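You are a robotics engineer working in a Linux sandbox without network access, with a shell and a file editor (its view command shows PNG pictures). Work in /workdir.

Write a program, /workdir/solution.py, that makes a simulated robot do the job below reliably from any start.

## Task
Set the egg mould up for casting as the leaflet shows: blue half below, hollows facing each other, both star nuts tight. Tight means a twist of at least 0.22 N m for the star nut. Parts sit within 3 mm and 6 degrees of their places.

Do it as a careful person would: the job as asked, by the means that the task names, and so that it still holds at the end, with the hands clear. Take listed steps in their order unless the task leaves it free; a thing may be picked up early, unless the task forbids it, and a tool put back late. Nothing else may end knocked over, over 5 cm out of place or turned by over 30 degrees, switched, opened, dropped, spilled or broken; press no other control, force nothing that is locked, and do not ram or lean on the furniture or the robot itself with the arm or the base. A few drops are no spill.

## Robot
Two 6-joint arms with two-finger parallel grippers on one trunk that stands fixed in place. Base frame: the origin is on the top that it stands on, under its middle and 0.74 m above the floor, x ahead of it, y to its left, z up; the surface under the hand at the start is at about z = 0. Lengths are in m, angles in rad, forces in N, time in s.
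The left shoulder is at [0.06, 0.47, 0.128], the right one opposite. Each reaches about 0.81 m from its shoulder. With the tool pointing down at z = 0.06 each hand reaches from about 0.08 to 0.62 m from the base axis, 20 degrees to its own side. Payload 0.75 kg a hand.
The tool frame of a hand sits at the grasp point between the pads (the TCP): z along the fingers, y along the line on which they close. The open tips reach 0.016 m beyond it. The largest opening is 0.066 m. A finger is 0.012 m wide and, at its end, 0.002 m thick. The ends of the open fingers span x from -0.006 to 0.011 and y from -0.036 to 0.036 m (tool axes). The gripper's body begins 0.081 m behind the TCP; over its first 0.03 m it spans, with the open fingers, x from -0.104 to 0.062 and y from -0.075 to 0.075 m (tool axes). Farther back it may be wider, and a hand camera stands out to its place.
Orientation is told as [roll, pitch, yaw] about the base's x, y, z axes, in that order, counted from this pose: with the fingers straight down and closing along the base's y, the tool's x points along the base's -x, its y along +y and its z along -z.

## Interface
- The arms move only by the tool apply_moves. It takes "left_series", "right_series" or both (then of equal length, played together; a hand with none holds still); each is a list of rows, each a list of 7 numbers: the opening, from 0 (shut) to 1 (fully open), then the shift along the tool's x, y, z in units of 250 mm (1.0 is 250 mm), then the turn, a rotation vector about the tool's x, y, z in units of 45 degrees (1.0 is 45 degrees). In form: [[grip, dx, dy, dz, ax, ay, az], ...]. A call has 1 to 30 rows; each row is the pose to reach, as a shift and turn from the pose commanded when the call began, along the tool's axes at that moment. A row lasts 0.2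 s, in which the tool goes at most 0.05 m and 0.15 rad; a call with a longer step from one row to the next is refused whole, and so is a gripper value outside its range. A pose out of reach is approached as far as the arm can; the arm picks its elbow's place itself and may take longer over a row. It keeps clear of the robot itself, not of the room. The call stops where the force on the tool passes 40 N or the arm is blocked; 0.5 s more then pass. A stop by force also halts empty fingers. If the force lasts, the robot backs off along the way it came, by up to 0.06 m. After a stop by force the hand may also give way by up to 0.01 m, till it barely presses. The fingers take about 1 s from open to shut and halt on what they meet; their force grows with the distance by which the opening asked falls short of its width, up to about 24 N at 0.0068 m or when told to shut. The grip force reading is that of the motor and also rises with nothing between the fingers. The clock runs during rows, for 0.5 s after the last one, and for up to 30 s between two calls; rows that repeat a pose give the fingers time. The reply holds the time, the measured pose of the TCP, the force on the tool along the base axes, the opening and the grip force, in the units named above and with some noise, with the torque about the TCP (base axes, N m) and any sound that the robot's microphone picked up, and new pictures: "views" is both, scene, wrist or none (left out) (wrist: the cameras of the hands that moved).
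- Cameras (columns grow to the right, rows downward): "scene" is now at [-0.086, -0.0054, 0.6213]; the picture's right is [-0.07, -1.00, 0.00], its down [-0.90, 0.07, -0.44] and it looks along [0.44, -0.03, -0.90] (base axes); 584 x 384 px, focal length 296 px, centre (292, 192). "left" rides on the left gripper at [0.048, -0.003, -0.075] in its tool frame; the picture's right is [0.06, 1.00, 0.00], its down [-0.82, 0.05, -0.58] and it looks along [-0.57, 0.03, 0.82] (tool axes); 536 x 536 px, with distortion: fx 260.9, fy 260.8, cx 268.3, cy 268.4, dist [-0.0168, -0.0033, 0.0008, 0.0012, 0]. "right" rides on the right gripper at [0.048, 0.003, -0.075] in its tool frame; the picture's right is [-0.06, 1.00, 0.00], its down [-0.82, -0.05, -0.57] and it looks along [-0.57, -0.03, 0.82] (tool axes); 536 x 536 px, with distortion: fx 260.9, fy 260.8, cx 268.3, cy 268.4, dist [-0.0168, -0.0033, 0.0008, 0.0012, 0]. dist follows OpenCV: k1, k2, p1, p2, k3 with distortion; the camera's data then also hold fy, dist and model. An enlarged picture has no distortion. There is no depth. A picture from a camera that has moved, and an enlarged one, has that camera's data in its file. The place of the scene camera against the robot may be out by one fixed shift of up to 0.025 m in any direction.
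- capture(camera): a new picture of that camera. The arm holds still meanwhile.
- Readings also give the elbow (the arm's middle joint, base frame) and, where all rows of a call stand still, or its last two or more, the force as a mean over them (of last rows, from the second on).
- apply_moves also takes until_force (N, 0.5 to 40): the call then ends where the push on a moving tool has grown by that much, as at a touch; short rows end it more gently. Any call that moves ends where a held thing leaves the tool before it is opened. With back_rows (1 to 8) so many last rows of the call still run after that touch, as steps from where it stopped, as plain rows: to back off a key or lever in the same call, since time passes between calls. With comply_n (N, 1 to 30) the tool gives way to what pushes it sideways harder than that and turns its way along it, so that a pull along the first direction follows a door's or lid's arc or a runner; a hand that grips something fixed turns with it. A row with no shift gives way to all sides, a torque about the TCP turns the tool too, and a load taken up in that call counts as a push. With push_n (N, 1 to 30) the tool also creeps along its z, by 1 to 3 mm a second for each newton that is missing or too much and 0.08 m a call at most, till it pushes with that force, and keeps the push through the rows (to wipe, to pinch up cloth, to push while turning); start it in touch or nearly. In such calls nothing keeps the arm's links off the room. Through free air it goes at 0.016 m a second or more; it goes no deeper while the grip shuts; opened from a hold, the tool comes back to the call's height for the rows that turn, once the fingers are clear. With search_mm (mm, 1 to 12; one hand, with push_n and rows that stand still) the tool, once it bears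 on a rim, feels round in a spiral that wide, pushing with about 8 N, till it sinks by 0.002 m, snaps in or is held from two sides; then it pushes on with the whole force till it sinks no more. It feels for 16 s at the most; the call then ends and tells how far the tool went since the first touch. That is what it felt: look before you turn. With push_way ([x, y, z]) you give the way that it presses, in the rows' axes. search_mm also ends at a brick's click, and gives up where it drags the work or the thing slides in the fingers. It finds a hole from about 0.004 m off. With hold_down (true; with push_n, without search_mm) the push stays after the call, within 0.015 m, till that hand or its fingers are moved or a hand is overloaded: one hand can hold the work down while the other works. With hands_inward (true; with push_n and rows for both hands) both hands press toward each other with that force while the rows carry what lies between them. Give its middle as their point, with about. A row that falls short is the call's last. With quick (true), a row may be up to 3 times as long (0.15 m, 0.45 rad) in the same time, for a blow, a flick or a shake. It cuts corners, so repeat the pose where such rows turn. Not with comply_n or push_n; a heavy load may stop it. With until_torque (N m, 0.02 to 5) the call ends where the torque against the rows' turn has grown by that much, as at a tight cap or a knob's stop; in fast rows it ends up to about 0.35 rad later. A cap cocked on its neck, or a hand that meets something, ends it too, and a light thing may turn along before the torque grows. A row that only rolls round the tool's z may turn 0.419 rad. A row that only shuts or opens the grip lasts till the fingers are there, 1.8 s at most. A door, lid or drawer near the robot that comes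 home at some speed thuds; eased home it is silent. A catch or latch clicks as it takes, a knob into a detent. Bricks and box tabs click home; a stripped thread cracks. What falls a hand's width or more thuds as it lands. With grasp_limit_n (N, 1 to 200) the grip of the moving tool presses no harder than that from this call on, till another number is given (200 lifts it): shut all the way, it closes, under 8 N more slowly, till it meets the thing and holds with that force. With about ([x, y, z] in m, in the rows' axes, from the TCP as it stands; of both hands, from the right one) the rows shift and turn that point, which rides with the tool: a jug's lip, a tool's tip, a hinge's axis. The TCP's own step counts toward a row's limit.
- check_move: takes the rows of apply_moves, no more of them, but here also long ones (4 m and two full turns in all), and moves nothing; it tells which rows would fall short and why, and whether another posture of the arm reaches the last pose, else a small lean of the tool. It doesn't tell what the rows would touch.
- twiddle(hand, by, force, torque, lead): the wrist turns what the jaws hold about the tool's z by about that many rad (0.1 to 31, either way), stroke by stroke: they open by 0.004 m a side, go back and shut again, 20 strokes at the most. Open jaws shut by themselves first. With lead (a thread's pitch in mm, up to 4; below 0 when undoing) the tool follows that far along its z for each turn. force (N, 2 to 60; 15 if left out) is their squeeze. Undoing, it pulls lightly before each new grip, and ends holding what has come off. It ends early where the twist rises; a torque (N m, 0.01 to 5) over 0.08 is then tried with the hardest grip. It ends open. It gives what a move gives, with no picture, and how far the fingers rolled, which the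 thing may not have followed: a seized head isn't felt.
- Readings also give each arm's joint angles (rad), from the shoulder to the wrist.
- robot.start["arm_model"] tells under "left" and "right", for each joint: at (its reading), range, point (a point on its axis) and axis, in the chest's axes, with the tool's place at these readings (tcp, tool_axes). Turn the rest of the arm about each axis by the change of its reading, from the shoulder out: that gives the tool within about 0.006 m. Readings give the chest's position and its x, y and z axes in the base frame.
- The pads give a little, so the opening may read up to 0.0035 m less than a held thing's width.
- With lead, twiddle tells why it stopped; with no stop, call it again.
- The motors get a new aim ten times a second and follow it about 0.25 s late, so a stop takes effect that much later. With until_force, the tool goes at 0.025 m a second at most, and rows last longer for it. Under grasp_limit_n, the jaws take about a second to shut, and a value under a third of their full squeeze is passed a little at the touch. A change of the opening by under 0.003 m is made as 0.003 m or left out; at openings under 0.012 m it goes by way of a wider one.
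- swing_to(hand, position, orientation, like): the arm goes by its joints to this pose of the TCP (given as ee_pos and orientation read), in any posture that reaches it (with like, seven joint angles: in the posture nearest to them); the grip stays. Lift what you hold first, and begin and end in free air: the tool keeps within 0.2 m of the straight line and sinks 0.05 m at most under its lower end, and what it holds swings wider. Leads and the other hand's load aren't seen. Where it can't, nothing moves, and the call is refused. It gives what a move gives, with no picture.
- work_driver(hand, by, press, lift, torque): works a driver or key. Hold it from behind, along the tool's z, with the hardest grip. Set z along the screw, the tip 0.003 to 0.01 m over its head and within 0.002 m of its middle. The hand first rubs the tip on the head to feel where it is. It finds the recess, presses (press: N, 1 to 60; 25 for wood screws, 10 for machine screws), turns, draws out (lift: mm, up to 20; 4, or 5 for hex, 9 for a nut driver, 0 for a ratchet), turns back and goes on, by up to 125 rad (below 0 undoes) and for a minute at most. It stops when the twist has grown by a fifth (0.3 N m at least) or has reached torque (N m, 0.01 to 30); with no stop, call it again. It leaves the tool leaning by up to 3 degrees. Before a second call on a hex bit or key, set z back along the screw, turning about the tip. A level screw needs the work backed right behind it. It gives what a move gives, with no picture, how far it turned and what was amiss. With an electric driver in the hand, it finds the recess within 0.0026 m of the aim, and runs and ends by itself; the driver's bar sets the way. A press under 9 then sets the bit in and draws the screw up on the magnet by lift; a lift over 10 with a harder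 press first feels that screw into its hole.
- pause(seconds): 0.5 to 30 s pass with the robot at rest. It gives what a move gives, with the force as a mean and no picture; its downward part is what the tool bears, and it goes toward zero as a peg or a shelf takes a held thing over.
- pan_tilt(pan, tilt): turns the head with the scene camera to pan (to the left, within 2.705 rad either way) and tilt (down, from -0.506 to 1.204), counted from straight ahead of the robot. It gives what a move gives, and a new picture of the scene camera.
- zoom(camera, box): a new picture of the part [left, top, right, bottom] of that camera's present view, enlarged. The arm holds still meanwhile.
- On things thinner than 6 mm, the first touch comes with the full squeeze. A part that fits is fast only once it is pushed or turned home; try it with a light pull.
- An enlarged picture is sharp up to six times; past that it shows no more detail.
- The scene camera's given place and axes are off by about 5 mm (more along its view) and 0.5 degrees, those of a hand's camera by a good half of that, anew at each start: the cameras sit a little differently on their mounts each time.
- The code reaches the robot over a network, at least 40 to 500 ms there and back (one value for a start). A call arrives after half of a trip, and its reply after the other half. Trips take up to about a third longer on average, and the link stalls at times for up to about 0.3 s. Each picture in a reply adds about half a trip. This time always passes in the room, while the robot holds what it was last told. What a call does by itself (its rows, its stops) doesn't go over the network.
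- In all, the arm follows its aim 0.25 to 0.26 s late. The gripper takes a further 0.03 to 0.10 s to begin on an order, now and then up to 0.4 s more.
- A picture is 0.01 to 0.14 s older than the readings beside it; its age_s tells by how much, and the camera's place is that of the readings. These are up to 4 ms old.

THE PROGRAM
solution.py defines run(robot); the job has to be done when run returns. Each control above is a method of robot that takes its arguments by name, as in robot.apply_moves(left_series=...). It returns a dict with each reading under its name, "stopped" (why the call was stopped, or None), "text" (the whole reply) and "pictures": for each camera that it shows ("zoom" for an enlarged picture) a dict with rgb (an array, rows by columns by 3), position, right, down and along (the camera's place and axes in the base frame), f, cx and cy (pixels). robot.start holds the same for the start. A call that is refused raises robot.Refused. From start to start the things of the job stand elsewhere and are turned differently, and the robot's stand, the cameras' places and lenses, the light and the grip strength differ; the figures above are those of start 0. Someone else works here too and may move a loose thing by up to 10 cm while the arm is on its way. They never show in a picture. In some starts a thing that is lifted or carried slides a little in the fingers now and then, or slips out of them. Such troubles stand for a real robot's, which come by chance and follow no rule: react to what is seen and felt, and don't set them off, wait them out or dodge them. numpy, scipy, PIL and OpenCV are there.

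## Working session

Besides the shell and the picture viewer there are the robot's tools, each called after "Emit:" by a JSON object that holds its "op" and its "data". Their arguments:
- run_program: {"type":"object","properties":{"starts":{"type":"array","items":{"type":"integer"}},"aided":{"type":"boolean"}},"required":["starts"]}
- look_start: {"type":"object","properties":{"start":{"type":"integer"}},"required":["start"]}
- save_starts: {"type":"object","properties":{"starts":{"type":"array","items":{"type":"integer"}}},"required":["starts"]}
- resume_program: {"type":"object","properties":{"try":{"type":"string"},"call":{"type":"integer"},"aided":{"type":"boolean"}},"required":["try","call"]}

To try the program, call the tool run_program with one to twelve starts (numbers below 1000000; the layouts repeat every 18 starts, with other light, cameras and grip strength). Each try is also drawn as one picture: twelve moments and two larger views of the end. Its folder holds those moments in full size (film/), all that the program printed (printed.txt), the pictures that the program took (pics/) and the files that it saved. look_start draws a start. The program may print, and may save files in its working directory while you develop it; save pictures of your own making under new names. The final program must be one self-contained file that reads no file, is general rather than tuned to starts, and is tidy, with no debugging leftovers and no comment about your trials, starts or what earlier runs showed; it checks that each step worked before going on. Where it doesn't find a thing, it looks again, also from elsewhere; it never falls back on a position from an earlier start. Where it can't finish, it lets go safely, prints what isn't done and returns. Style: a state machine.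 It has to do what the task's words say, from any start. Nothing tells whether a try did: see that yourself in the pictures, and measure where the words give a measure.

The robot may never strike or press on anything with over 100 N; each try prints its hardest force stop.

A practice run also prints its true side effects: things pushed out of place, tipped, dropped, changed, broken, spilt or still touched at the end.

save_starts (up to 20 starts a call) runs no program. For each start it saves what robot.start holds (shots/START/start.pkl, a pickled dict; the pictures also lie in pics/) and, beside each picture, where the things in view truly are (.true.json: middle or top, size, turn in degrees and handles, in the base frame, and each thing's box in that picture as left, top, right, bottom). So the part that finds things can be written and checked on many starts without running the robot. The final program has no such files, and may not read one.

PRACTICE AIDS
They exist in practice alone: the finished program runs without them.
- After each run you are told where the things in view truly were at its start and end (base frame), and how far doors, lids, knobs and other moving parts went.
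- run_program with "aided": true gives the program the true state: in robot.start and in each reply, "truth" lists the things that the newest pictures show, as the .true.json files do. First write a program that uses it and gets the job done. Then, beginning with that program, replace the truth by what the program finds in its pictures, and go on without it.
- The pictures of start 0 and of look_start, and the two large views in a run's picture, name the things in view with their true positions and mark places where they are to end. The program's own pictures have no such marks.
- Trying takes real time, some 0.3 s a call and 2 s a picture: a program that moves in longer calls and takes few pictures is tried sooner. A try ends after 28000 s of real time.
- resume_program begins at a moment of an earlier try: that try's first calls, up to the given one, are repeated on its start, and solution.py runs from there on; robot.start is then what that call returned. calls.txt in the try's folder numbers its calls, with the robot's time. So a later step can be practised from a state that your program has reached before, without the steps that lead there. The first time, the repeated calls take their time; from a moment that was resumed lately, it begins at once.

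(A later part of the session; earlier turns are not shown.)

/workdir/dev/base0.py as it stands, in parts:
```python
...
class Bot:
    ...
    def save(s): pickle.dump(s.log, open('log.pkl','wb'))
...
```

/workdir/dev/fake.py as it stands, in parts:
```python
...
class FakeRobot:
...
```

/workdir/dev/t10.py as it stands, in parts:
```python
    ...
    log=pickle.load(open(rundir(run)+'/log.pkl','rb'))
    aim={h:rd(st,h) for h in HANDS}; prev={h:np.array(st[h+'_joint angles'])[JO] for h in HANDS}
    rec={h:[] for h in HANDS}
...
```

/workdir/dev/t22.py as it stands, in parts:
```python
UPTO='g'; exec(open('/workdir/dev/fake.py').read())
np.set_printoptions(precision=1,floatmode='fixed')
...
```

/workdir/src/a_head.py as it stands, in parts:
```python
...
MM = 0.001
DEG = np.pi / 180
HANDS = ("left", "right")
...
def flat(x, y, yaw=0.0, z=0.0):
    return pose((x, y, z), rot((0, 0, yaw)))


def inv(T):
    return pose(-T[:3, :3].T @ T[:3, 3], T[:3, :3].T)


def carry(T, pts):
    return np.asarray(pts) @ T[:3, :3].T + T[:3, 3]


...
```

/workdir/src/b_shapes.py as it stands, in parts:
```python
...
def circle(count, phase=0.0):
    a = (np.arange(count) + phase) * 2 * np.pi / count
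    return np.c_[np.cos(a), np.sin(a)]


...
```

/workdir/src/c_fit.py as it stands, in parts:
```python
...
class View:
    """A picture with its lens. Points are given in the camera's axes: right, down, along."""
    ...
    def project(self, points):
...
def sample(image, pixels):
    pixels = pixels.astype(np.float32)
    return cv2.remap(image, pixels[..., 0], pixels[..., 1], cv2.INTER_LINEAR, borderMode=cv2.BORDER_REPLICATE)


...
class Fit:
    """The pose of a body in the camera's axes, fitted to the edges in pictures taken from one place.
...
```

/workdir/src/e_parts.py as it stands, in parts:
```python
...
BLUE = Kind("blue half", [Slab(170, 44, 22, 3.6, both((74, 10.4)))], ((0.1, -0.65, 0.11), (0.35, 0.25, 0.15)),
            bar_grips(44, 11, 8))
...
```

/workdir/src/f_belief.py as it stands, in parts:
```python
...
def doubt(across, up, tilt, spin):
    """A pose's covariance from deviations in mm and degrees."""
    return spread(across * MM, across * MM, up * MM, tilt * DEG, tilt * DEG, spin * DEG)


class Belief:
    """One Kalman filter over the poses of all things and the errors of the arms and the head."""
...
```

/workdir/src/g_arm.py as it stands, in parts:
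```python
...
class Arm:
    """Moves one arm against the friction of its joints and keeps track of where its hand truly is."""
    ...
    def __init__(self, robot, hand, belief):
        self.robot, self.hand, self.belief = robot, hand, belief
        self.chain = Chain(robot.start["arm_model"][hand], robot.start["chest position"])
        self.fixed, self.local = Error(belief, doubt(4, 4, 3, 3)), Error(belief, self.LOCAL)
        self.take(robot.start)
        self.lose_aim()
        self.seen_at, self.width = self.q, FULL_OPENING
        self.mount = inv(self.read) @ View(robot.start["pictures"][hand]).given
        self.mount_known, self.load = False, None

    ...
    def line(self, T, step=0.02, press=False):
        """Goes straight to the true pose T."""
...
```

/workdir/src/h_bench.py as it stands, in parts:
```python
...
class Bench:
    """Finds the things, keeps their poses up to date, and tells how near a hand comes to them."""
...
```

View /workdir/tmp/a.png

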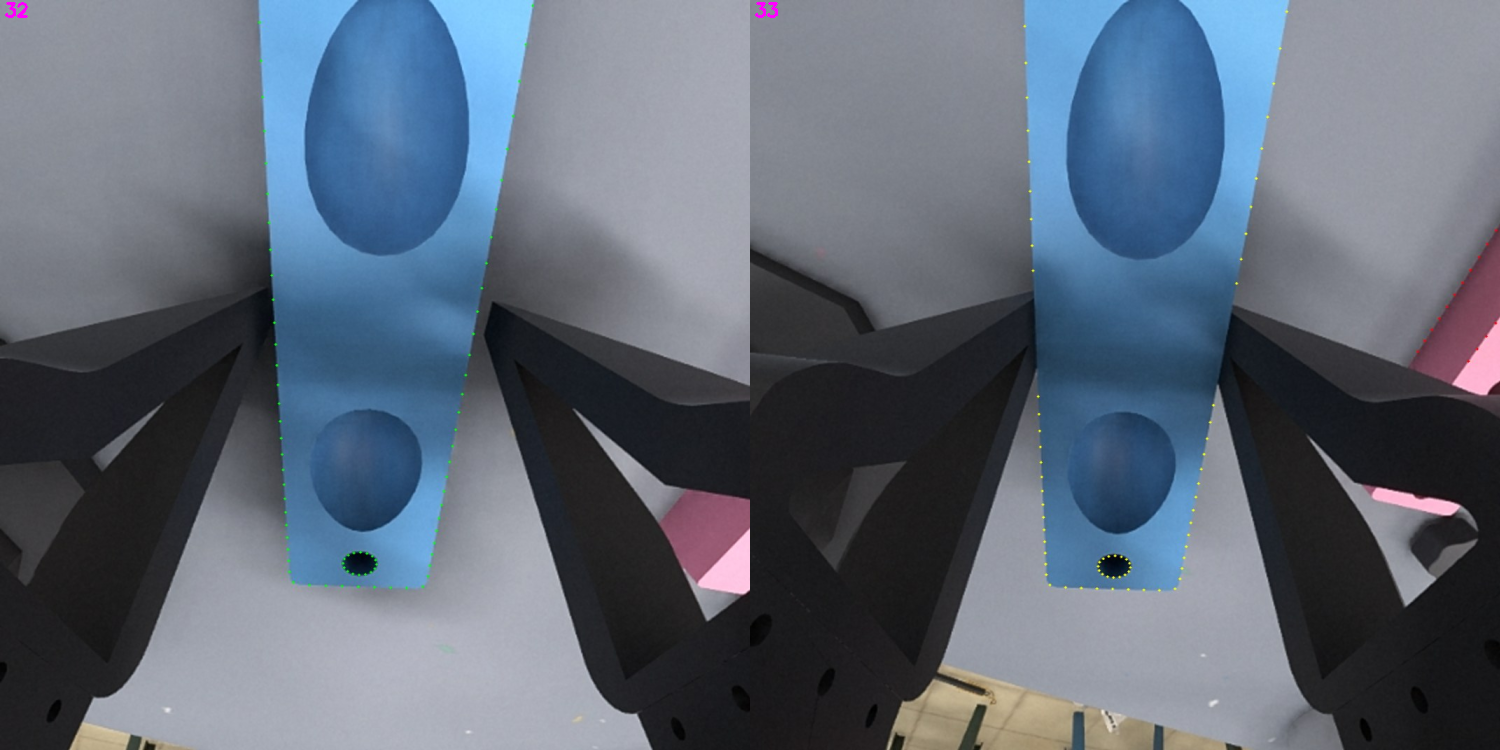

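```bash
cd /workdir && cat > dev/t23.py <<'E'
UPTO='i'; exec(open('/workdir/dev/fake.py').read())
r=FakeRobot(0)
for h in HANDS: print(np.array(r.start['arm_model'][h]['range']).T, Arm(r,h,Belief()).q, r.start[h+'_joint angles'])
# outline of the hollows on the blue half, from the picture with open fingers
b=Bench(r); p=pic('12:0',127); v=View(p)
T=inv(v.given)@flat(0.220,0.339,-154*DEG)
f=Fit([v],BLUE.body,T,doubt(8,8,4,4)); print(f.support)
xs,ys=np.arange(-90,90,.125),np.arange(-25,25,.125)
P=np.dstack([*np.meshgrid(xs,ys),np.full((len(ys),len(xs)),22)])*MM
im=sample(v.rgb,v.project(carry(f.pose,P)))
for x in range(-80,81,10): cv2.line(im,(int((x+90)*8),0),(int((x+90)*8),25),(255,255,0),1); cv2.putText(im,str(x),(int((x+90)*8)+2,20),0,.5,(255,255,0),1)
g=cv2.GaussianBlur(im.astype(np.float32),(0,0),3).mean(2); m=np.hypot(*np.gradient(g))
for s in (-1,1):
    best=[]
    from scipy.optimize import minimize
    a=np.linspace(0,2*np.pi,80,endpoint=False)
    def pts(c): return np.c_[s*(c[0]+c[1]*np.cos(a)),c[2]*np.sin(a)*(1+c[3]*np.cos(a))]
    def cost(c): return -sample(m,((pts(c)+(90,25))*8)[None]).mean()
    res=min((minimize(cost,[x0,a0,14,0],method='Nelder-Mead',options=dict(initial_simplex=np.array([x0,a0,14,0])+np.r_[np.zeros((1,4)),np.diag([1,1,1,.05])])) for x0 in (32,35,38) for a0 in (17,19,21)),key=lambda r:r.fun)
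    print(s,res.x,res.fun)
    for u in (pts(res.x)+(90,25))*8: cv2.circle(im,(int(u[0]),int(u[1])),1,(255,0,0),-1)
Image.fromarray(im).save('tmp/a.png')
E
python3 dev/t23.py
```

```text
[[-3.0543 -1.8151  0.      0.0349 -3.0543 -1.8326 -3.0543]
 [ 3.0543  1.2217  0.      3.1067  3.0543  2.1991  3.0543]] [-1.1025  0.5939  0.7394 -0.0007  1.8266 -1.0976] [1.103, 0.593, 0.0, 0.738, 0.002, 1.827, 1.098]
[[-3.0543 -1.8151  0.      0.0349 -3.0543 -1.8326 -3.0543]
 [ 3.0543  1.2217  0.      3.1067  3.0543  2.1991  3.0543]] [ 0.6463 -0.1077  1.369  -0.0013  1.8938  0.6439] [0.646, -0.108, 0.0, 1.368, 0.0, 1.895, 0.642]
0.9794640373012775
-1 [38.7701 20.8329 14.7491 -0.1419] -7.545417785644531
1 [39.0629 20.8318 14.7108 -0.129 ] -5.649890899658203
```

View /workdir/tmp/a.png

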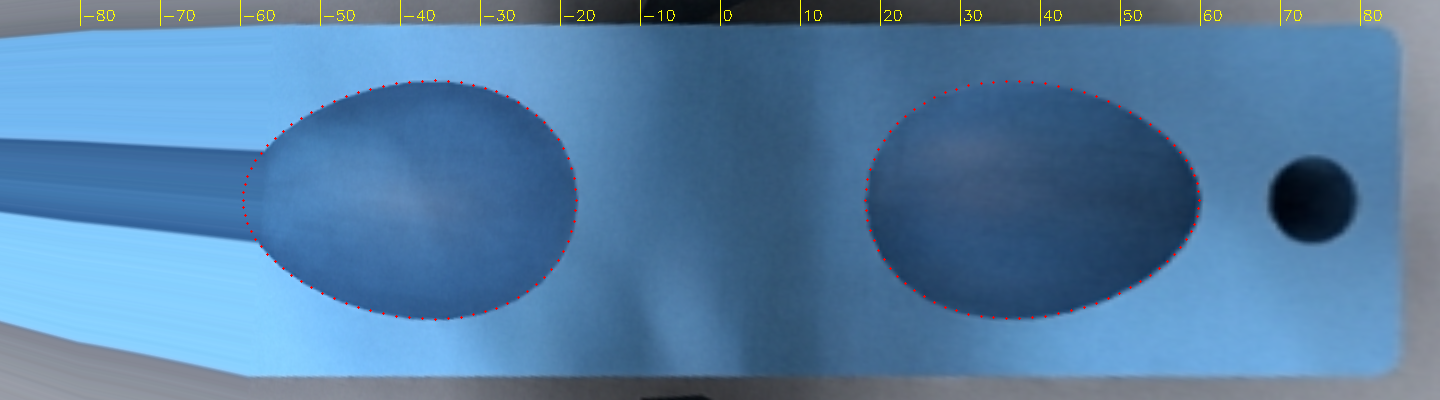

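```bash
cd /workdir && wc -l src/*.py dev/*.py && cat src/a_head.py src/b_shapes.py
```

```text
    75 src/a_head.py
   165 src/b_shapes.py
   199 src/c_fit.py
    60 src/d_kin.py
    94 src/e_parts.py
   122 src/f_belief.py
   169 src/g_arm.py
   229 src/h_bench.py
   154 src/i_plan.py
   220 src/j_job.py
    32 dev/base0.py
    25 dev/e1.py
    25 dev/e2.py
    49 dev/e3.py
    34 dev/e4.py
    19 dev/e5.py
    32 dev/e6.py
    17 dev/e7.py
    20 dev/e8.py
    18 dev/fake.py
    18 dev/lay.py
    68 dev/log.py
    17 dev/mont.py
    17 dev/sv.py
    11 dev/t1.py
    30 dev/t10.py
    13 dev/t11.py
    27 dev/t12.py
    14 dev/t13.py
     3 dev/t14.py
    11 dev/t15.py
    17 dev/t16.py
    24 dev/t17.py
     2 dev/t18.py
    17 dev/t19.py
    17 dev/t2.py
    34 dev/t20.py
    15 dev/t21.py
    17 dev/t22.py
    22 dev/t23.py
    35 dev/t3.py
    65 dev/t4.py
    21 dev/t5.py
    24 dev/t6.py
    24 dev/t7.py
    42 dev/t8.py
    12 dev/t9.py
    60 dev/util.py
    10 dev/vm.py
  2445 total
import cv2
import numpy as np
from scipy.spatial import ConvexHull
from scipy.spatial.transform import Rotation

MM = 0.001
DEG = np.pi / 180
HANDS = ("left", "right")
DOWN = np.diag([-1.0, 1.0, -1.0])       # tool axes with the fingers straight down
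UP = np.array([0.0, 0.0, 1.0])


# ---------------------------------------------------------------- poses (4 x 4)

def rot(vec):
    return cv2.Rodrigues(np.asarray(vec, float))[0]


def rotvec(R):
    return Rotation.from_matrix(R).as_rotvec()


def pose(p=(0, 0, 0), R=None):
    T = np.eye(4)
    T[:3, 3] = p
    if R is not None:
        T[:3, :3] = R
    return T


def flat(x, y, yaw=0.0, z=0.0):
    return pose((x, y, z), rot((0, 0, yaw)))


def inv(T):
    return pose(-T[:3, :3].T @ T[:3, 3], T[:3, :3].T)


def carry(T, pts):
    return np.asarray(pts) @ T[:3, :3].T + T[:3, 3]


def nudge(T, d):
    """T shifted by d[:3] and turned about its own origin by d[3:], in the outer axes."""
    return pose(T[:3, 3] + d[:3], rot(d[3:]) @ T[:3, :3])


def gap(A, B):
    """The nudge that takes B to A."""
    return np.r_[A[:3, 3] - B[:3, 3], rotvec(A[:3, :3] @ B[:3, :3].T)]


def shifted(T, d):
    return pose(T[:3, 3] + d, T[:3, :3])


def heading(T):
    return np.arctan2(T[1, 0], T[0, 0])


def wrap(a, period=2 * np.pi):
    return (a + period / 2) % period - period / 2


def norm(v):
    return np.linalg.norm(v, axis=-1)


def unit(v):
    return v / np.maximum(norm(v), 1e-12)[..., None]


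def spread(*sigmas):
    return np.diag(np.square(sigmas))


# ---------------------------------------------------------------- solids

class Slab:
    """A plate with rounded corners, round holes and perhaps a window through it."""

    def __init__(self, length, width, height, corner, holes=(), window=None, marks=()):
        self.half = np.array([length, width]) * MM / 2
        self.height, self.corner = height * MM, corner * MM
        self.holes = np.array(holes, float).reshape(-1, 3) * MM
        self.window = None if window is None else np.array(window) * MM / 2
        self.low, self.high = np.r_[-self.half, 0], np.r_[self.half, self.height]
        rims = [self.outline(self.half, self.corner)]
        if self.window is not None:
            p, n = self.outline(self.window, 0.5 * MM)
            rims.append((p, -n))
        rings = [(p, n, z) for p, n in rims for z in (0, self.height)]
        for x, y, diameter in self.holes:
            n = circle(16)
            rings.append((np.array([x, y]) + n * diameter / 2, -n, self.height))
        self.points = np.vstack([np.c_[p, np.full(len(p), z)] for p, n, z in rings])
        self.tangents = np.vstack([np.c_[-n[:, 1], n[:, 0], np.zeros(len(n))] for p, n, z in rings])

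    @staticmethod
    def outline(half, corner, step=5 * MM):
        points, normals = [], []
        for k in range(4):
            turn = rot((0, 0, k * np.pi / 2))[:2, :2]
            a, b = (half if k % 2 == 0 else half[::-1]) - corner
            count = max(3, int(2 * b / step))
            along = ((np.arange(count) + 0.5) / count * 2 - 1) * b
            arc = circle(4 * max(1, int(corner / (2 * MM))), 0.5)[:int(corner / (2 * MM))]
            points.append(np.vstack([np.c_[np.full(count, a + corner), along], [a, b] + corner * arc]) @ turn.T)
            normals.append(np.vstack([np.tile([1.0, 0], (count, 1)), arc]) @ turn.T)
        return np.vstack(points), np.vstack(normals)

    def distance(self, p):
        q = np.abs(p[..., :2]) - self.half + self.corner
        d = norm(np.maximum(q, 0)) + np.minimum(q.max(-1), 0) - self.corner
        if self.window is not None:
            d = np.maximum(d, (self.window - np.abs(p[..., :2])).min(-1))
        for x, y, diameter in self.holes:
            d = np.maximum(d, diameter / 2 - np.hypot(p[..., 0] - x, p[..., 1] - y))
        return join(d, np.abs(p[..., 2] - self.height / 2) - self.height / 2)

    def edges(self, eye):
        points, tangents = [self.points], [self.tangents]
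        for sx in (-1, 1):
            for sy in (-1, 1):
                centre = (self.half - self.corner) * (sx, sy)
                for n in grazing(eye[:2] - centre, self.corner):
                    if n[0] * sx > 0 and n[1] * sy > 0:
                        z = np.linspace(0.2, 0.8, 4) * self.height
                        points.append(np.c_[np.tile(centre + n * self.corner, (4, 1)), z])
                        tangents.append(np.tile(UP, (4, 1)))
        return np.vstack(points), np.vstack(tangents)


class Lathe:
    """A turned solid: (radius, height) pairs from the bottom up, with a bore of the same form."""

    def __init__(self, profile, bore=(), at=(0, 0), rings=None, lobes=0.0):
        self.profile = np.array(profile, float) * MM
        self.bore = np.array(bore, float).reshape(-1, 2) * MM
        self.at = np.array([*at, 0.0]) * MM
        self.lobes = lobes * MM
        reach = self.profile[:, 0].max() + self.lobes
        self.low = self.at + (-reach, -reach, self.profile[0, 1])
        self.high = self.at + (reach, reach, self.profile[-1, 1])
        points, tangents = [], []
        chosen = self.profile if rings is None else self.profile[list(rings)]
        for r, z, wave in [(r, z, self.lobes) for r, z in chosen] + [(r, z, 0) for r, z in self.bore[-1:]]:
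            n = circle(int(np.clip(r / MM * 3.5, 16, 48)))
            angle = np.arctan2(n[:, 1], n[:, 0])[:, None]
            radius = r + wave * np.cos(6 * angle)
            points.append(np.c_[n * radius, np.full(len(n), z)])
            t = n[:, ::-1] * (-1, 1) * radius - 6 * wave * np.sin(6 * angle) * n
            tangents.append(np.c_[unit(t), np.zeros(len(n))])
        self.points = np.vstack(points or [np.zeros((0, 3))]) + self.at
        self.tangents = np.vstack(tangents or [np.zeros((0, 3))])

    def distance(self, p):
        p = p - self.at
        r, z = np.hypot(p[..., 0], p[..., 1]), p[..., 2]
        d = r - np.interp(z, self.profile[:, 1], self.profile[:, 0])
        if self.lobes:
            d -= self.lobes * np.cos(6 * np.arctan2(p[..., 1], p[..., 0]))
        if len(self.bore):
            d = np.maximum(d, np.interp(z, self.bore[:, 1], self.bore[:, 0]) - r)
        return join(d, np.maximum(self.low[2] - z, z - self.high[2]))

    def edges(self, eye):
        points, tangents = [self.points], [self.tangents]
        eye = eye - self.at
        for (r0, z0), (r1, z1) in zip(self.profile[:-1], self.profile[1:]):
            if z1 - z0 > 2.5 * MM and not self.lobes:
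                count = int(np.clip((z1 - z0) / (1.2 * MM), 4, 16))
                s = (np.arange(count)[:, None] + 0.5) / count
                for n in grazing(eye[:2], r0 + (r1 - r0) * (eye[2] - z0) / (z1 - z0)):
                    a, b = np.r_[n * r0, z0], np.r_[n * r1, z1]
                    points.append(a + (b - a) * s + self.at)
                    tangents.append(np.tile(unit(b - a), (count, 1)))
        return np.vstack(points), np.vstack(tangents)


class Hull:
    """A convex solid round some corner points; it only hides things."""

    def __init__(self, corners):
        self.corners = np.array(corners, float)
        self.planes = np.unique(ConvexHull(self.corners).equations.round(7), axis=0)
        self.low, self.high = self.corners.min(0), self.corners.max(0)
        self.points = self.corners

    def distance(self, p):
        return (p @ self.planes[:, :3].T + self.planes[:, 3]).max(-1)


def circle(count, phase=0.0):
    a = (np.arange(count) + phase) * 2 * np.pi / count
    return np.c_[np.cos(a), np.sin(a)]


def grazing(eye, radius):
    """Normals of a circle round the origin where sight lines from the eye graze it."""
    if norm(eye) <= abs(radius):
        return []
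    a, b = np.arctan2(eye[1], eye[0]), np.arccos(radius / norm(eye))
    return [np.array([np.cos(c), np.sin(c)]) for c in (a - b, a + b)]


def join(across, along):
    return np.hypot(np.maximum(across, 0), np.maximum(along, 0)) + np.minimum(np.maximum(across, along), 0)


def hidden(solid, points, eye, margin):
    """Which points the solid, grown by the margin, hides from the eye (all in the solid's axes)."""
    ray = eye - points
    ray = np.where(np.abs(ray) < 1e-9, 1e-9, ray)
    grow = max(margin, 0)
    a, b = (solid.low - grow - points) / ray, (solid.high + grow - points) / ray
    enter, leave = np.minimum(a, b).max(1).clip(0, 1), np.maximum(a, b).min(1).clip(0, 1)
    hit = np.flatnonzero(leave > enter)
    result = np.zeros(len(points), bool)
    if len(hit):
        s = enter[hit, None] + (leave - enter)[hit, None] * np.linspace(0.01, 0.99, 28)
        result[hit] = solid.distance(points[hit, None] + ray[hit, None] * s[..., None]).min(1) < margin
    return result


class Wire:
    """Straight edges that are always in sight."""

    def __init__(self, segments, count=24):
        a, b = np.array(segments).transpose(1, 0, 2)
        s = np.linspace(0.1, 0.9, count)[:, None, None]
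        self.points, self.tangents = (a + (b - a) * s).reshape(-1, 3), np.tile(unit(b - a), (count, 1))
        self.low = self.high = np.zeros(3)

    def distance(self, p):
        return np.ones(p.shape[:-1])

    def edges(self, eye):
        return self.points, self.tangents
```

```bash
cd /workdir && cat src/c_fit.py src/e_parts.py
```

```text
# ---------------------------------------------------------------- pictures and edge fitting

class View:
    """A picture with its lens. Points are given in the camera's axes: right, down, along."""

    def __init__(self, picture):
        self.rgb = np.asarray(picture["rgb"])[..., :3]
        self.f = np.array([picture["f"], picture.get("fy") or picture["f"]], float)
        self.centre = np.array([picture["cx"], picture["cy"]]) - 0.5
        self.dist = np.array(picture.get("dist", np.zeros(5)), float)
        axes = np.array([picture["right"], picture["down"], picture["along"]], float).T
        self.given = pose(picture["position"], Rotation.from_matrix(axes).as_matrix())
        self.size = np.array(self.rgb.shape[1::-1])
        self.smooth = cv2.GaussianBlur(self.rgb.astype(np.float32), (0, 0), 0.9)
        self.fields = {}

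    def project(self, points):
        points = np.asarray(points)
        xy = np.clip(points[..., :2] / np.maximum(points[..., 2:], 1e-4), -2, 2)
        x, y = xy[..., 0], xy[..., 1]
        k1, k2, p1, p2, k3 = self.dist
        r2 = np.minimum(x * x + y * y, 3)
        radial = 1 + r2 * (k1 + r2 * (k2 + r2 * k3))
        bent = np.stack([x * radial + 2 * p1 * x * y + p2 * (r2 + 2 * x * x),
                         y * radial + 2 * p2 * x * y + p1 * (r2 + 2 * y * y)], -1)
        return bent * self.f + self.centre

    def rays(self, pixels):
        plain = (np.asarray(pixels, float).reshape(-1, 1, 2) - self.centre) / self.f
        xy = cv2.undistortPoints(plain, np.eye(3), self.dist).reshape(-1, 2)
        return np.c_[xy, np.ones(len(xy))]

    def within(self, pixels, border):
        return ((pixels > border) & (pixels < self.size - 1 - border)).all(-1)

    def field(self, blur):
        """Thin edges as (cos, sin) of twice their direction, blurred so that a clear line peaks at 1."""
        if None not in self.fields:
            soft = cv2.GaussianBlur(self.smooth, (0, 0), 0.9)
            gx, gy = (cv2.Sobel(soft, cv2.CV_32F, *order) / 8 for order in ((1, 0), (0, 1)))
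            c, s = (gx * gx - gy * gy).mean(2), 2 * (gx * gy).mean(2)
            power = np.hypot(c, s) + 1e-6
            angle = np.arctan2(s, c) / 2
            x, y = np.meshgrid(*(np.arange(n, dtype=np.float32) for n in self.size))
            dx, dy = np.cos(angle), np.sin(angle)
            ridge = ((power >= cv2.remap(power, x + dx, y + dy, cv2.INTER_LINEAR))
                     & (power >= cv2.remap(power, x - dx, y - dy, cv2.INTER_LINEAR)))
            self.faint = max(1.0, 3.5 * np.sqrt(np.median(power)))
            weight = ridge / (power + self.faint ** 2)
            self.fields[None] = np.dstack([c * weight, s * weight]).astype(np.float32)
        if blur not in self.fields:
            step = max(1, blur // 2)
            small = cv2.resize(self.fields[None], None, fx=1 / step, fy=1 / step, interpolation=cv2.INTER_AREA)
            self.fields[blur] = cv2.GaussianBlur(small, (0, 0), blur / step) * blur * 2.5, step
        return self.fields[blur]

    def edges_near(self, pixels, normals, reach):
        """Offset (px) and clearness (0 to 1) of the likeliest edge along each normal."""
        self.field(1)
        steps = np.arange(-np.ceil(reach) - 2, np.ceil(reach) + 2.1, 0.5)
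        line = pixels[:, None] + normals[:, None] * steps[:, None]
        side = (normals[:, ::-1] * (-1, 1))[:, None]
        colour = sum(sample(self.smooth, line + side * k) for k in (-1.5, 0, 1.5)) / 3
        slope = np.sqrt(np.square(colour[:, 2:] - colour[:, :-2]).mean(2))
        before, here, after = slope[:, :-2], slope[:, 1:-1], slope[:, 2:]
        steps = steps[2:-2]
        clear = here ** 2 / (here ** 2 + (1.5 * self.faint) ** 2) * ((here >= before) & (here > after))
        best = (clear * here ** 0.3 * np.exp(-(steps / reach) ** 2)).argmax(1)
        a, b, c = (m[np.arange(len(best)), best] for m in (before, here, after))
        fine = np.clip(0.5 * (a - c) / np.minimum(a - 2 * b + c, -1e-6), -0.5, 0.5) * 0.5
        return steps[best] + fine, clear[np.arange(len(best)), best]


def sample(image, pixels):
    pixels = pixels.astype(np.float32)
    return cv2.remap(image, pixels[..., 0], pixels[..., 1], cv2.INTER_LINEAR, borderMode=cv2.BORDER_REPLICATE)


def visible_edges(body, blockers):
    """Edge points and tangents of a body, a list of (solid, pose), seen from the origin past the blockers."""
    points, tangents = [], []
    for solid, T in body:
        p, t = solid.edges(inv(T)[:3, 3])
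        points.append(carry(T, p))
        tangents.append(t @ T[:3, :3].T)
    points, tangents = np.vstack(points), np.vstack(tangents)
    for solid, T, margin in [(s, T, -0.15 * MM) for s, T in body] + list(blockers):
        back = inv(T)
        keep = ~hidden(solid, carry(back, points), back[:3, 3], margin)
        points, tangents = points[keep], tangents[keep]
    return points, tangents


class Trace:
    """The edge points of a body that one view shows, and how a nudge of the body moves them in it."""

    def __init__(self, view, points, tangents, origin, border=4):
        pixels = view.project(points)
        keep = view.within(pixels, border) & (points[:, 2] > 0.01)
        points, tangents, self.pixels = points[keep], tangents[keep], pixels[keep]
        along = unit(view.project(points + tangents * 1e-4) - self.pixels)
        self.view, self.points, self.normals = view, points, along[:, ::-1] * (-1, 1)
        self.scale = view.f[0] / points[:, 2]
        moves = [np.broadcast_to(e, points.shape) for e in np.eye(3)] + [np.cross(e, points - origin) for e in np.eye(3)]
        self.flow = np.stack([(view.project(points + m * 1e-5) - self.pixels) / 1e-5 for m in moves], -1)
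        self.across = np.einsum("nk,nkd->nd", self.normals, self.flow)

    def scores(self, nudges, blur):
        """For each nudge, the summed agreement of the moved points with the picture's edges."""
        field, step = self.view.field(int(2 ** np.clip(np.round(np.log2(blur * np.median(self.scale))), 0, 5)))
        pixels = self.pixels + (nudges @ self.flow.reshape(-1, 6).T).reshape(len(nudges), -1, 2)
        nx, ny = self.normals.T
        agreement = (sample(field, (pixels + 0.5) / step - 0.5) * np.c_[nx * nx - ny * ny, 2 * nx * ny]).sum(-1)
        return np.clip(agreement, -0.2, 0.8).sum(1)


class Fit:
    """The pose of a body in the camera's axes, fitted to the edges in pictures taken from one place.

    body: (solid, pose in the body) pairs; blockers: (solid, pose in the camera's axes, margin).
    Results: pose, information (without the prior's), support (the share of edge points found),
    count (of edge points in sight) and surprise (the distance from the guess, in deviations).
    """

    def __init__(self, views, body, guess, prior, blockers=(), search=True):
        self.views, self.body, self.guess, self.blockers = views, body, guess, blockers
        self.prior = prior + spread(*[1e-5] * 3, *[1e-4] * 3)
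        self.stiffness = np.linalg.inv(self.prior)
        self.pose, self.information, self.support, self.count, self.surprise = guess, np.zeros((6, 6)), 0.0, 0, 0.0
        seen = self.outline(guess)
        starts = self.search(seen) if search and self.traces(seen, guess) else [guess]
        results = [r for r in (self.refine(T) for T in starts) if r]
        if results:
            _, self.pose, self.information, self.support, self.count = max(results, key=lambda r: r[0])
            d = gap(self.pose, guess)
            self.surprise = np.sqrt(d @ self.stiffness @ d)

    def outline(self, T):
        points, tangents = visible_edges([(s, T @ place) for s, place in self.body], self.blockers)
        return carry(inv(T), points), tangents @ T[:3, :3]

    def traces(self, seen, T, thin=1):
        points, tangents = carry(T, seen[0][::thin]), seen[1][::thin] @ T[:3, :3].T
        return [t for t in (Trace(v, points, tangents, T[:3, 3]) for v in self.views) if len(t.pixels) >= 6]

    def search(self, seen):
        """Annealed random search over the prior; returns a few distinct starting poses."""
        traces = self.traces(seen, self.guess, 1 + len(seen[0]) // 160) or self.traces(seen, self.guess)
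        total = sum(len(t.pixels) for t in traces)
        moves = np.vstack([t.across / t.scale[:, None] for t in traces])
        metric = moves.T @ moves / total
        blur = max(0.4 * np.sqrt(np.trace(metric @ self.prior)), 0.3 * MM)
        finest = max(0.3 * MM, 1.2 / max(np.median(t.scale) for t in traces))
        rng = np.random.default_rng(0)
        cloud = 1.3 * rng.standard_normal((1500, 6)) @ np.linalg.cholesky(self.prior).T
        while True:
            score = sum(t.scores(cloud, blur) for t in traces) / total
            score -= 0.002 * np.einsum("ni,ij,nj->n", cloud, self.stiffness, cloud)
            ranked, leaders = cloud[np.argsort(-score)[:300]], []
            while len(ranked) and len(leaders) < (3 if blur <= finest else 10):
                leaders.append(ranked[0])
                d = ranked - ranked[0]
                ranked = ranked[np.einsum("ni,ij,nj->n", d, metric, d) > (1.5 * blur) ** 2]
            if blur <= finest:
                return [nudge(self.guess, d) for d in leaders]
            local = np.linalg.cholesky(np.linalg.inv(self.stiffness + metric / (0.6 * blur) ** 2))
            cloud = np.vstack([leaders] + [d + rng.standard_normal((500 // (k + 2), 6)) @ local.T
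                                           for k, d in enumerate(leaders)])
            blur = max(blur * 0.6, finest)

    def refine(self, T):
        for k, reach in enumerate((1.5, 1.0, 0.7, 0.5, 0.4, 0.4)):
            if k % 3 == 0:
                seen = self.outline(T)
            rows, offsets, clear, noise = [], [], [], []
            for t in self.traces(seen, T):
                offset, c = t.view.edges_near(t.pixels, t.normals, max(reach * MM * np.median(t.scale), 1 + reach * 1.5))
                rows.append(t.across)
                offsets.append(offset)
                clear.append(c)
                noise.append(np.hypot(0.3, 0.08 * MM * t.scale))
            if not rows:
                return None
            noise, clear = np.concatenate(noise), np.concatenate(clear)
            A, b = np.vstack(rows) / noise[:, None], np.concatenate(offsets) / noise
            share = min(1.0, 25 / len(b))           # neighbouring points share their errors
            d, drift = np.zeros(6), gap(T, self.guess)
            for width in (5, 3, 2, 1.5):
                weight = clear / (1 + ((b - A @ d) / (width * max(1, reach / 0.5))) ** 2) ** 2
                information = (A.T * weight) @ A * share
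                d = np.linalg.solve(information + self.stiffness, (A.T * weight) @ b * share - self.stiffness @ drift)
            T = nudge(T, d)
        found = np.minimum(1, 1.5 * clear) * np.exp(-((b - A @ d) / 3) ** 2)
        lengthwise = np.square(unit(A[:, :3]) @ T[:3, 0])
        support = min(found.mean(), (found @ lengthwise + 2) / (lengthwise.sum() + 2) + 0.15)
        drift = gap(T, self.guess)
        return found.sum() / (len(b) + 15) - 0.002 * drift @ self.stiffness @ drift, T, information, support, len(b)


# ---------------------------------------------------------------- the parts of the set (sizes in mm)

ORIGIN = np.eye(4)
TIP = 16 * MM           # from the TCP to the finger ends
FULL_OPENING = 66 * MM


def lying(height, middle, slope=0.0):
    """A turned part on its side along x, its top towards +x, with a point of its axis over the origin."""
    return pose((0, 0, height * MM), rot((0, np.pi / 2 - slope * DEG, 0))) @ pose((0, 0, -middle * MM))


class Grip:
    """A way to hold a part: the tool's pose in the part's axes, leaning about the line of closing."""

    def __init__(self, width, pinch, depth, lean, along=0, offset=3.0, cost=0.0, final=True, roll=0):
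        R = rot((roll * DEG, 0, 0)) @ rot((0, lean * DEG, 0)) @ DOWN
        self.width, self.cost, self.final = width * MM, cost, final
        self.pinch = np.array([offset * MM, 0, TIP - depth * MM])
        self.tool = pose(np.array([along, 0, pinch]) * MM - R @ self.pinch, R)


def grips(width, pinch, room, leans, fallen=False, **more):
    """Grips at several leans, each as deep as the room under the pinch lets the finger ends go."""
    tilts = [(90 - abs(lean) if fallen else abs(lean)) * DEG for lean in leans]
    return [Grip(width, pinch, min(8.0, (room - 5 * np.sin(t)) / np.cos(t)), lean, **more) for lean, t in zip(leans, tilts)]


def bar_grips(width, pinch, room):
    return [g for along in (0, -20, 20) for g in grips(width, pinch, room, LEANS, along=along, cost=abs(along) / 15)]


class Kind:
    """A sort of thing. Its origin is the middle of its underside as it sits in the set, its length along x.

    colour: brightness, red over blue and green over both, as logarithms against the table, and their tolerances.
    rests: the ways it can lie on the table. folds: how many turns about z look alike, 0 for all.
    face: the solid that shows the colour.
    """

    def __init__(self, name, solids, colour=None, grips=(), rests=(ORIGIN,), folds=2, face=None):
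        self.name, self.colour, self.grips, self.rests, self.folds = name, colour, grips, rests, folds
        self.body, self.face = [(solid, ORIGIN) for solid in solids], face or solids[0]
        self.low, self.high = np.min([s.low for s in solids], 0), np.max([s.high for s in solids], 0)
        self.height, self.middle = self.high[2], (self.low + self.high) / 2
        self.radius = norm(self.high - self.middle)
        self.points = np.vstack([s.points for s in solids])
        self.turns = np.array([flat(0, 0, a) for a in np.linspace(0, 2 * np.pi, folds or 24, endpoint=False)])

    def distance(self, p):
        return np.min([solid.distance(p) for solid, _ in self.body], 0)


def both(*holes):
    return [(side * x, 0, diameter) for x, diameter in holes for side in (-1, 1)]


LEANS = (0, -10, 10, -20, 20, -30, 30)
SLANTS = (-55, 55, -45, 45, -35, 35)
WOOD = (0.0, 0.65, 0.08), (0.3, 0.2, 0.1)
STUD = [(3.9, 18), (3.9, 95), (2.9, 97)]

BASE = Kind("base", [Slab(300, 110, 18, 8.4, both((74, 11)))] + [Lathe(STUD, at=(x, 0), rings=[2]) for x in (-118, 118)],
            ((0.38, 0.06, 0.0), (0.16, 0.12, 0.08)))
BLOCK = Kind("pin block", [Slab(190, 100, 24, 6, [(x, y, d) for x, d in ((-68, 11), (-8, 6.5), (60, 12.3)) for y in (-27, 27)])],
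             WOOD, folds=1)
GUIDE = Kind("guide pin", [Lathe([(3.7, 0), (5, 2.5), (5, 49.5), (3.7, 52)], rings=[0, 3])], None,
             grips(10, 42, 20, (0, -10, -20, -30)) + grips(10, 38, 4, (-55, -45, -35), True) + grips(10, 26, 4, (-90, 90), True, final=False),
             [lying(5, 26)], folds=0)
BLUE = Kind("blue half", [Slab(170, 44, 22, 3.6, both((74, 10.4)))], ((0.1, -0.65, 0.11), (0.35, 0.25, 0.15)),
            bar_grips(44, 11, 8))
PINK = Kind("pink half", [Slab(170, 44, 22, 3.6, both((74, 10.4), (53, 5.4), (24, 11.4)))],
            ((0.2, 0.33, -0.27), (0.35, 0.22, 0.13)), bar_grips(44, 11, 8))
JACKET = Kind("jacket", [Slab(183, 57, 21, 4.4, window=(171, 45))], ((0.42, 0.12, 0.02), (0.2, 0.17, 0.08)),
              bar_grips(57, 11, 8))
PLATE = Kind("clamp plate", [Slab(270, 50, 10, 7.1, both((118, 8.7), (53, 5.4), (24, 11.6)))], WOOD, bar_grips(50, 5, 3.5))
SPACER = Kind("spacer", [Lathe([(12, 0), (12, 9)], [(4.5, 0), (4.5, 9)])], ((-0.05, 1.2, 0.03), (0.3, 0.35, 0.14)),
              grips(24, 4.5, 3, LEANS), folds=0)
NUT = Kind("star nut", [Lathe([(16.4, 3.7), (16.4, 17)], [(4.35, 3.7), (4.35, 17)], lobes=1.24),
                        Lathe([(9, 0), (9, 3.7)], [(4.35, 0), (4.35, 3.7)], rings=[])], ((-0.8, 0.03, 0.0), (0.42, 0.2, 0.1)),
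           grips(31, 10.5, 7, [0], offset=0.0) + grips(31, 10.5, 7, LEANS[1:], final=False), folds=6)
CORE = Kind("core pin", [Lathe([(7, 30), (7, 45), (6, 46)], rings=[0, 1]), Lathe([(1.3, 0), (2.5, 2), (2.5, 30)], rings=[0])],
            ((-0.35, 1.05, -0.45), (0.45, 0.45, 0.18)),
            grips(14, 38, 5.5, SLANTS, True) + grips(14, 38, 5.5, (-90, 90, -75, 75, -105, 105), True, final=False)
            + [Grip(46, 23, 3.4, 0, cost=1.5, final=False, roll=roll) for roll in (-90, 90)],
            [lying(7, 38), lying(33, 38, 60), lying(22, 38, 35)], folds=0)
SPOUT = Kind("spout", [Lathe([(4.8, 0), (5.5, 1), (5.5, 16), (9, 16.01), (9, 19), (17, 36), (17, 50)],
                             [(3.5, 0), (3.5, 16), (7, 19), (15, 36), (15, 50)], rings=[0, 6])],
             ((-0.5, 1.6, 0.6), (0.8, 0.6, 0.25)), grips(34, 43, 6, LEANS), folds=0)
LEAFLET = Kind("leaflet", [Wire([[(-0.21, -0.019, 0.001), (0.21, -0.019, 0.001)]]
                                + [[(x, -0.019, 0), (x, 0.009, 0.05)] for x in (-0.21, 0.21)])],
               ((0.5, 0.08, 0.0), (0.22, 0.18, 0.08)), folds=1, face=Slab(420, 16, 1, 1))
LEAFLET_STAND = Hull([(x, y, z) for x in (-0.21, 0.21) for y, z in ((-0.019, 0), (0.127, 0.266), (0.27, 0))])
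```

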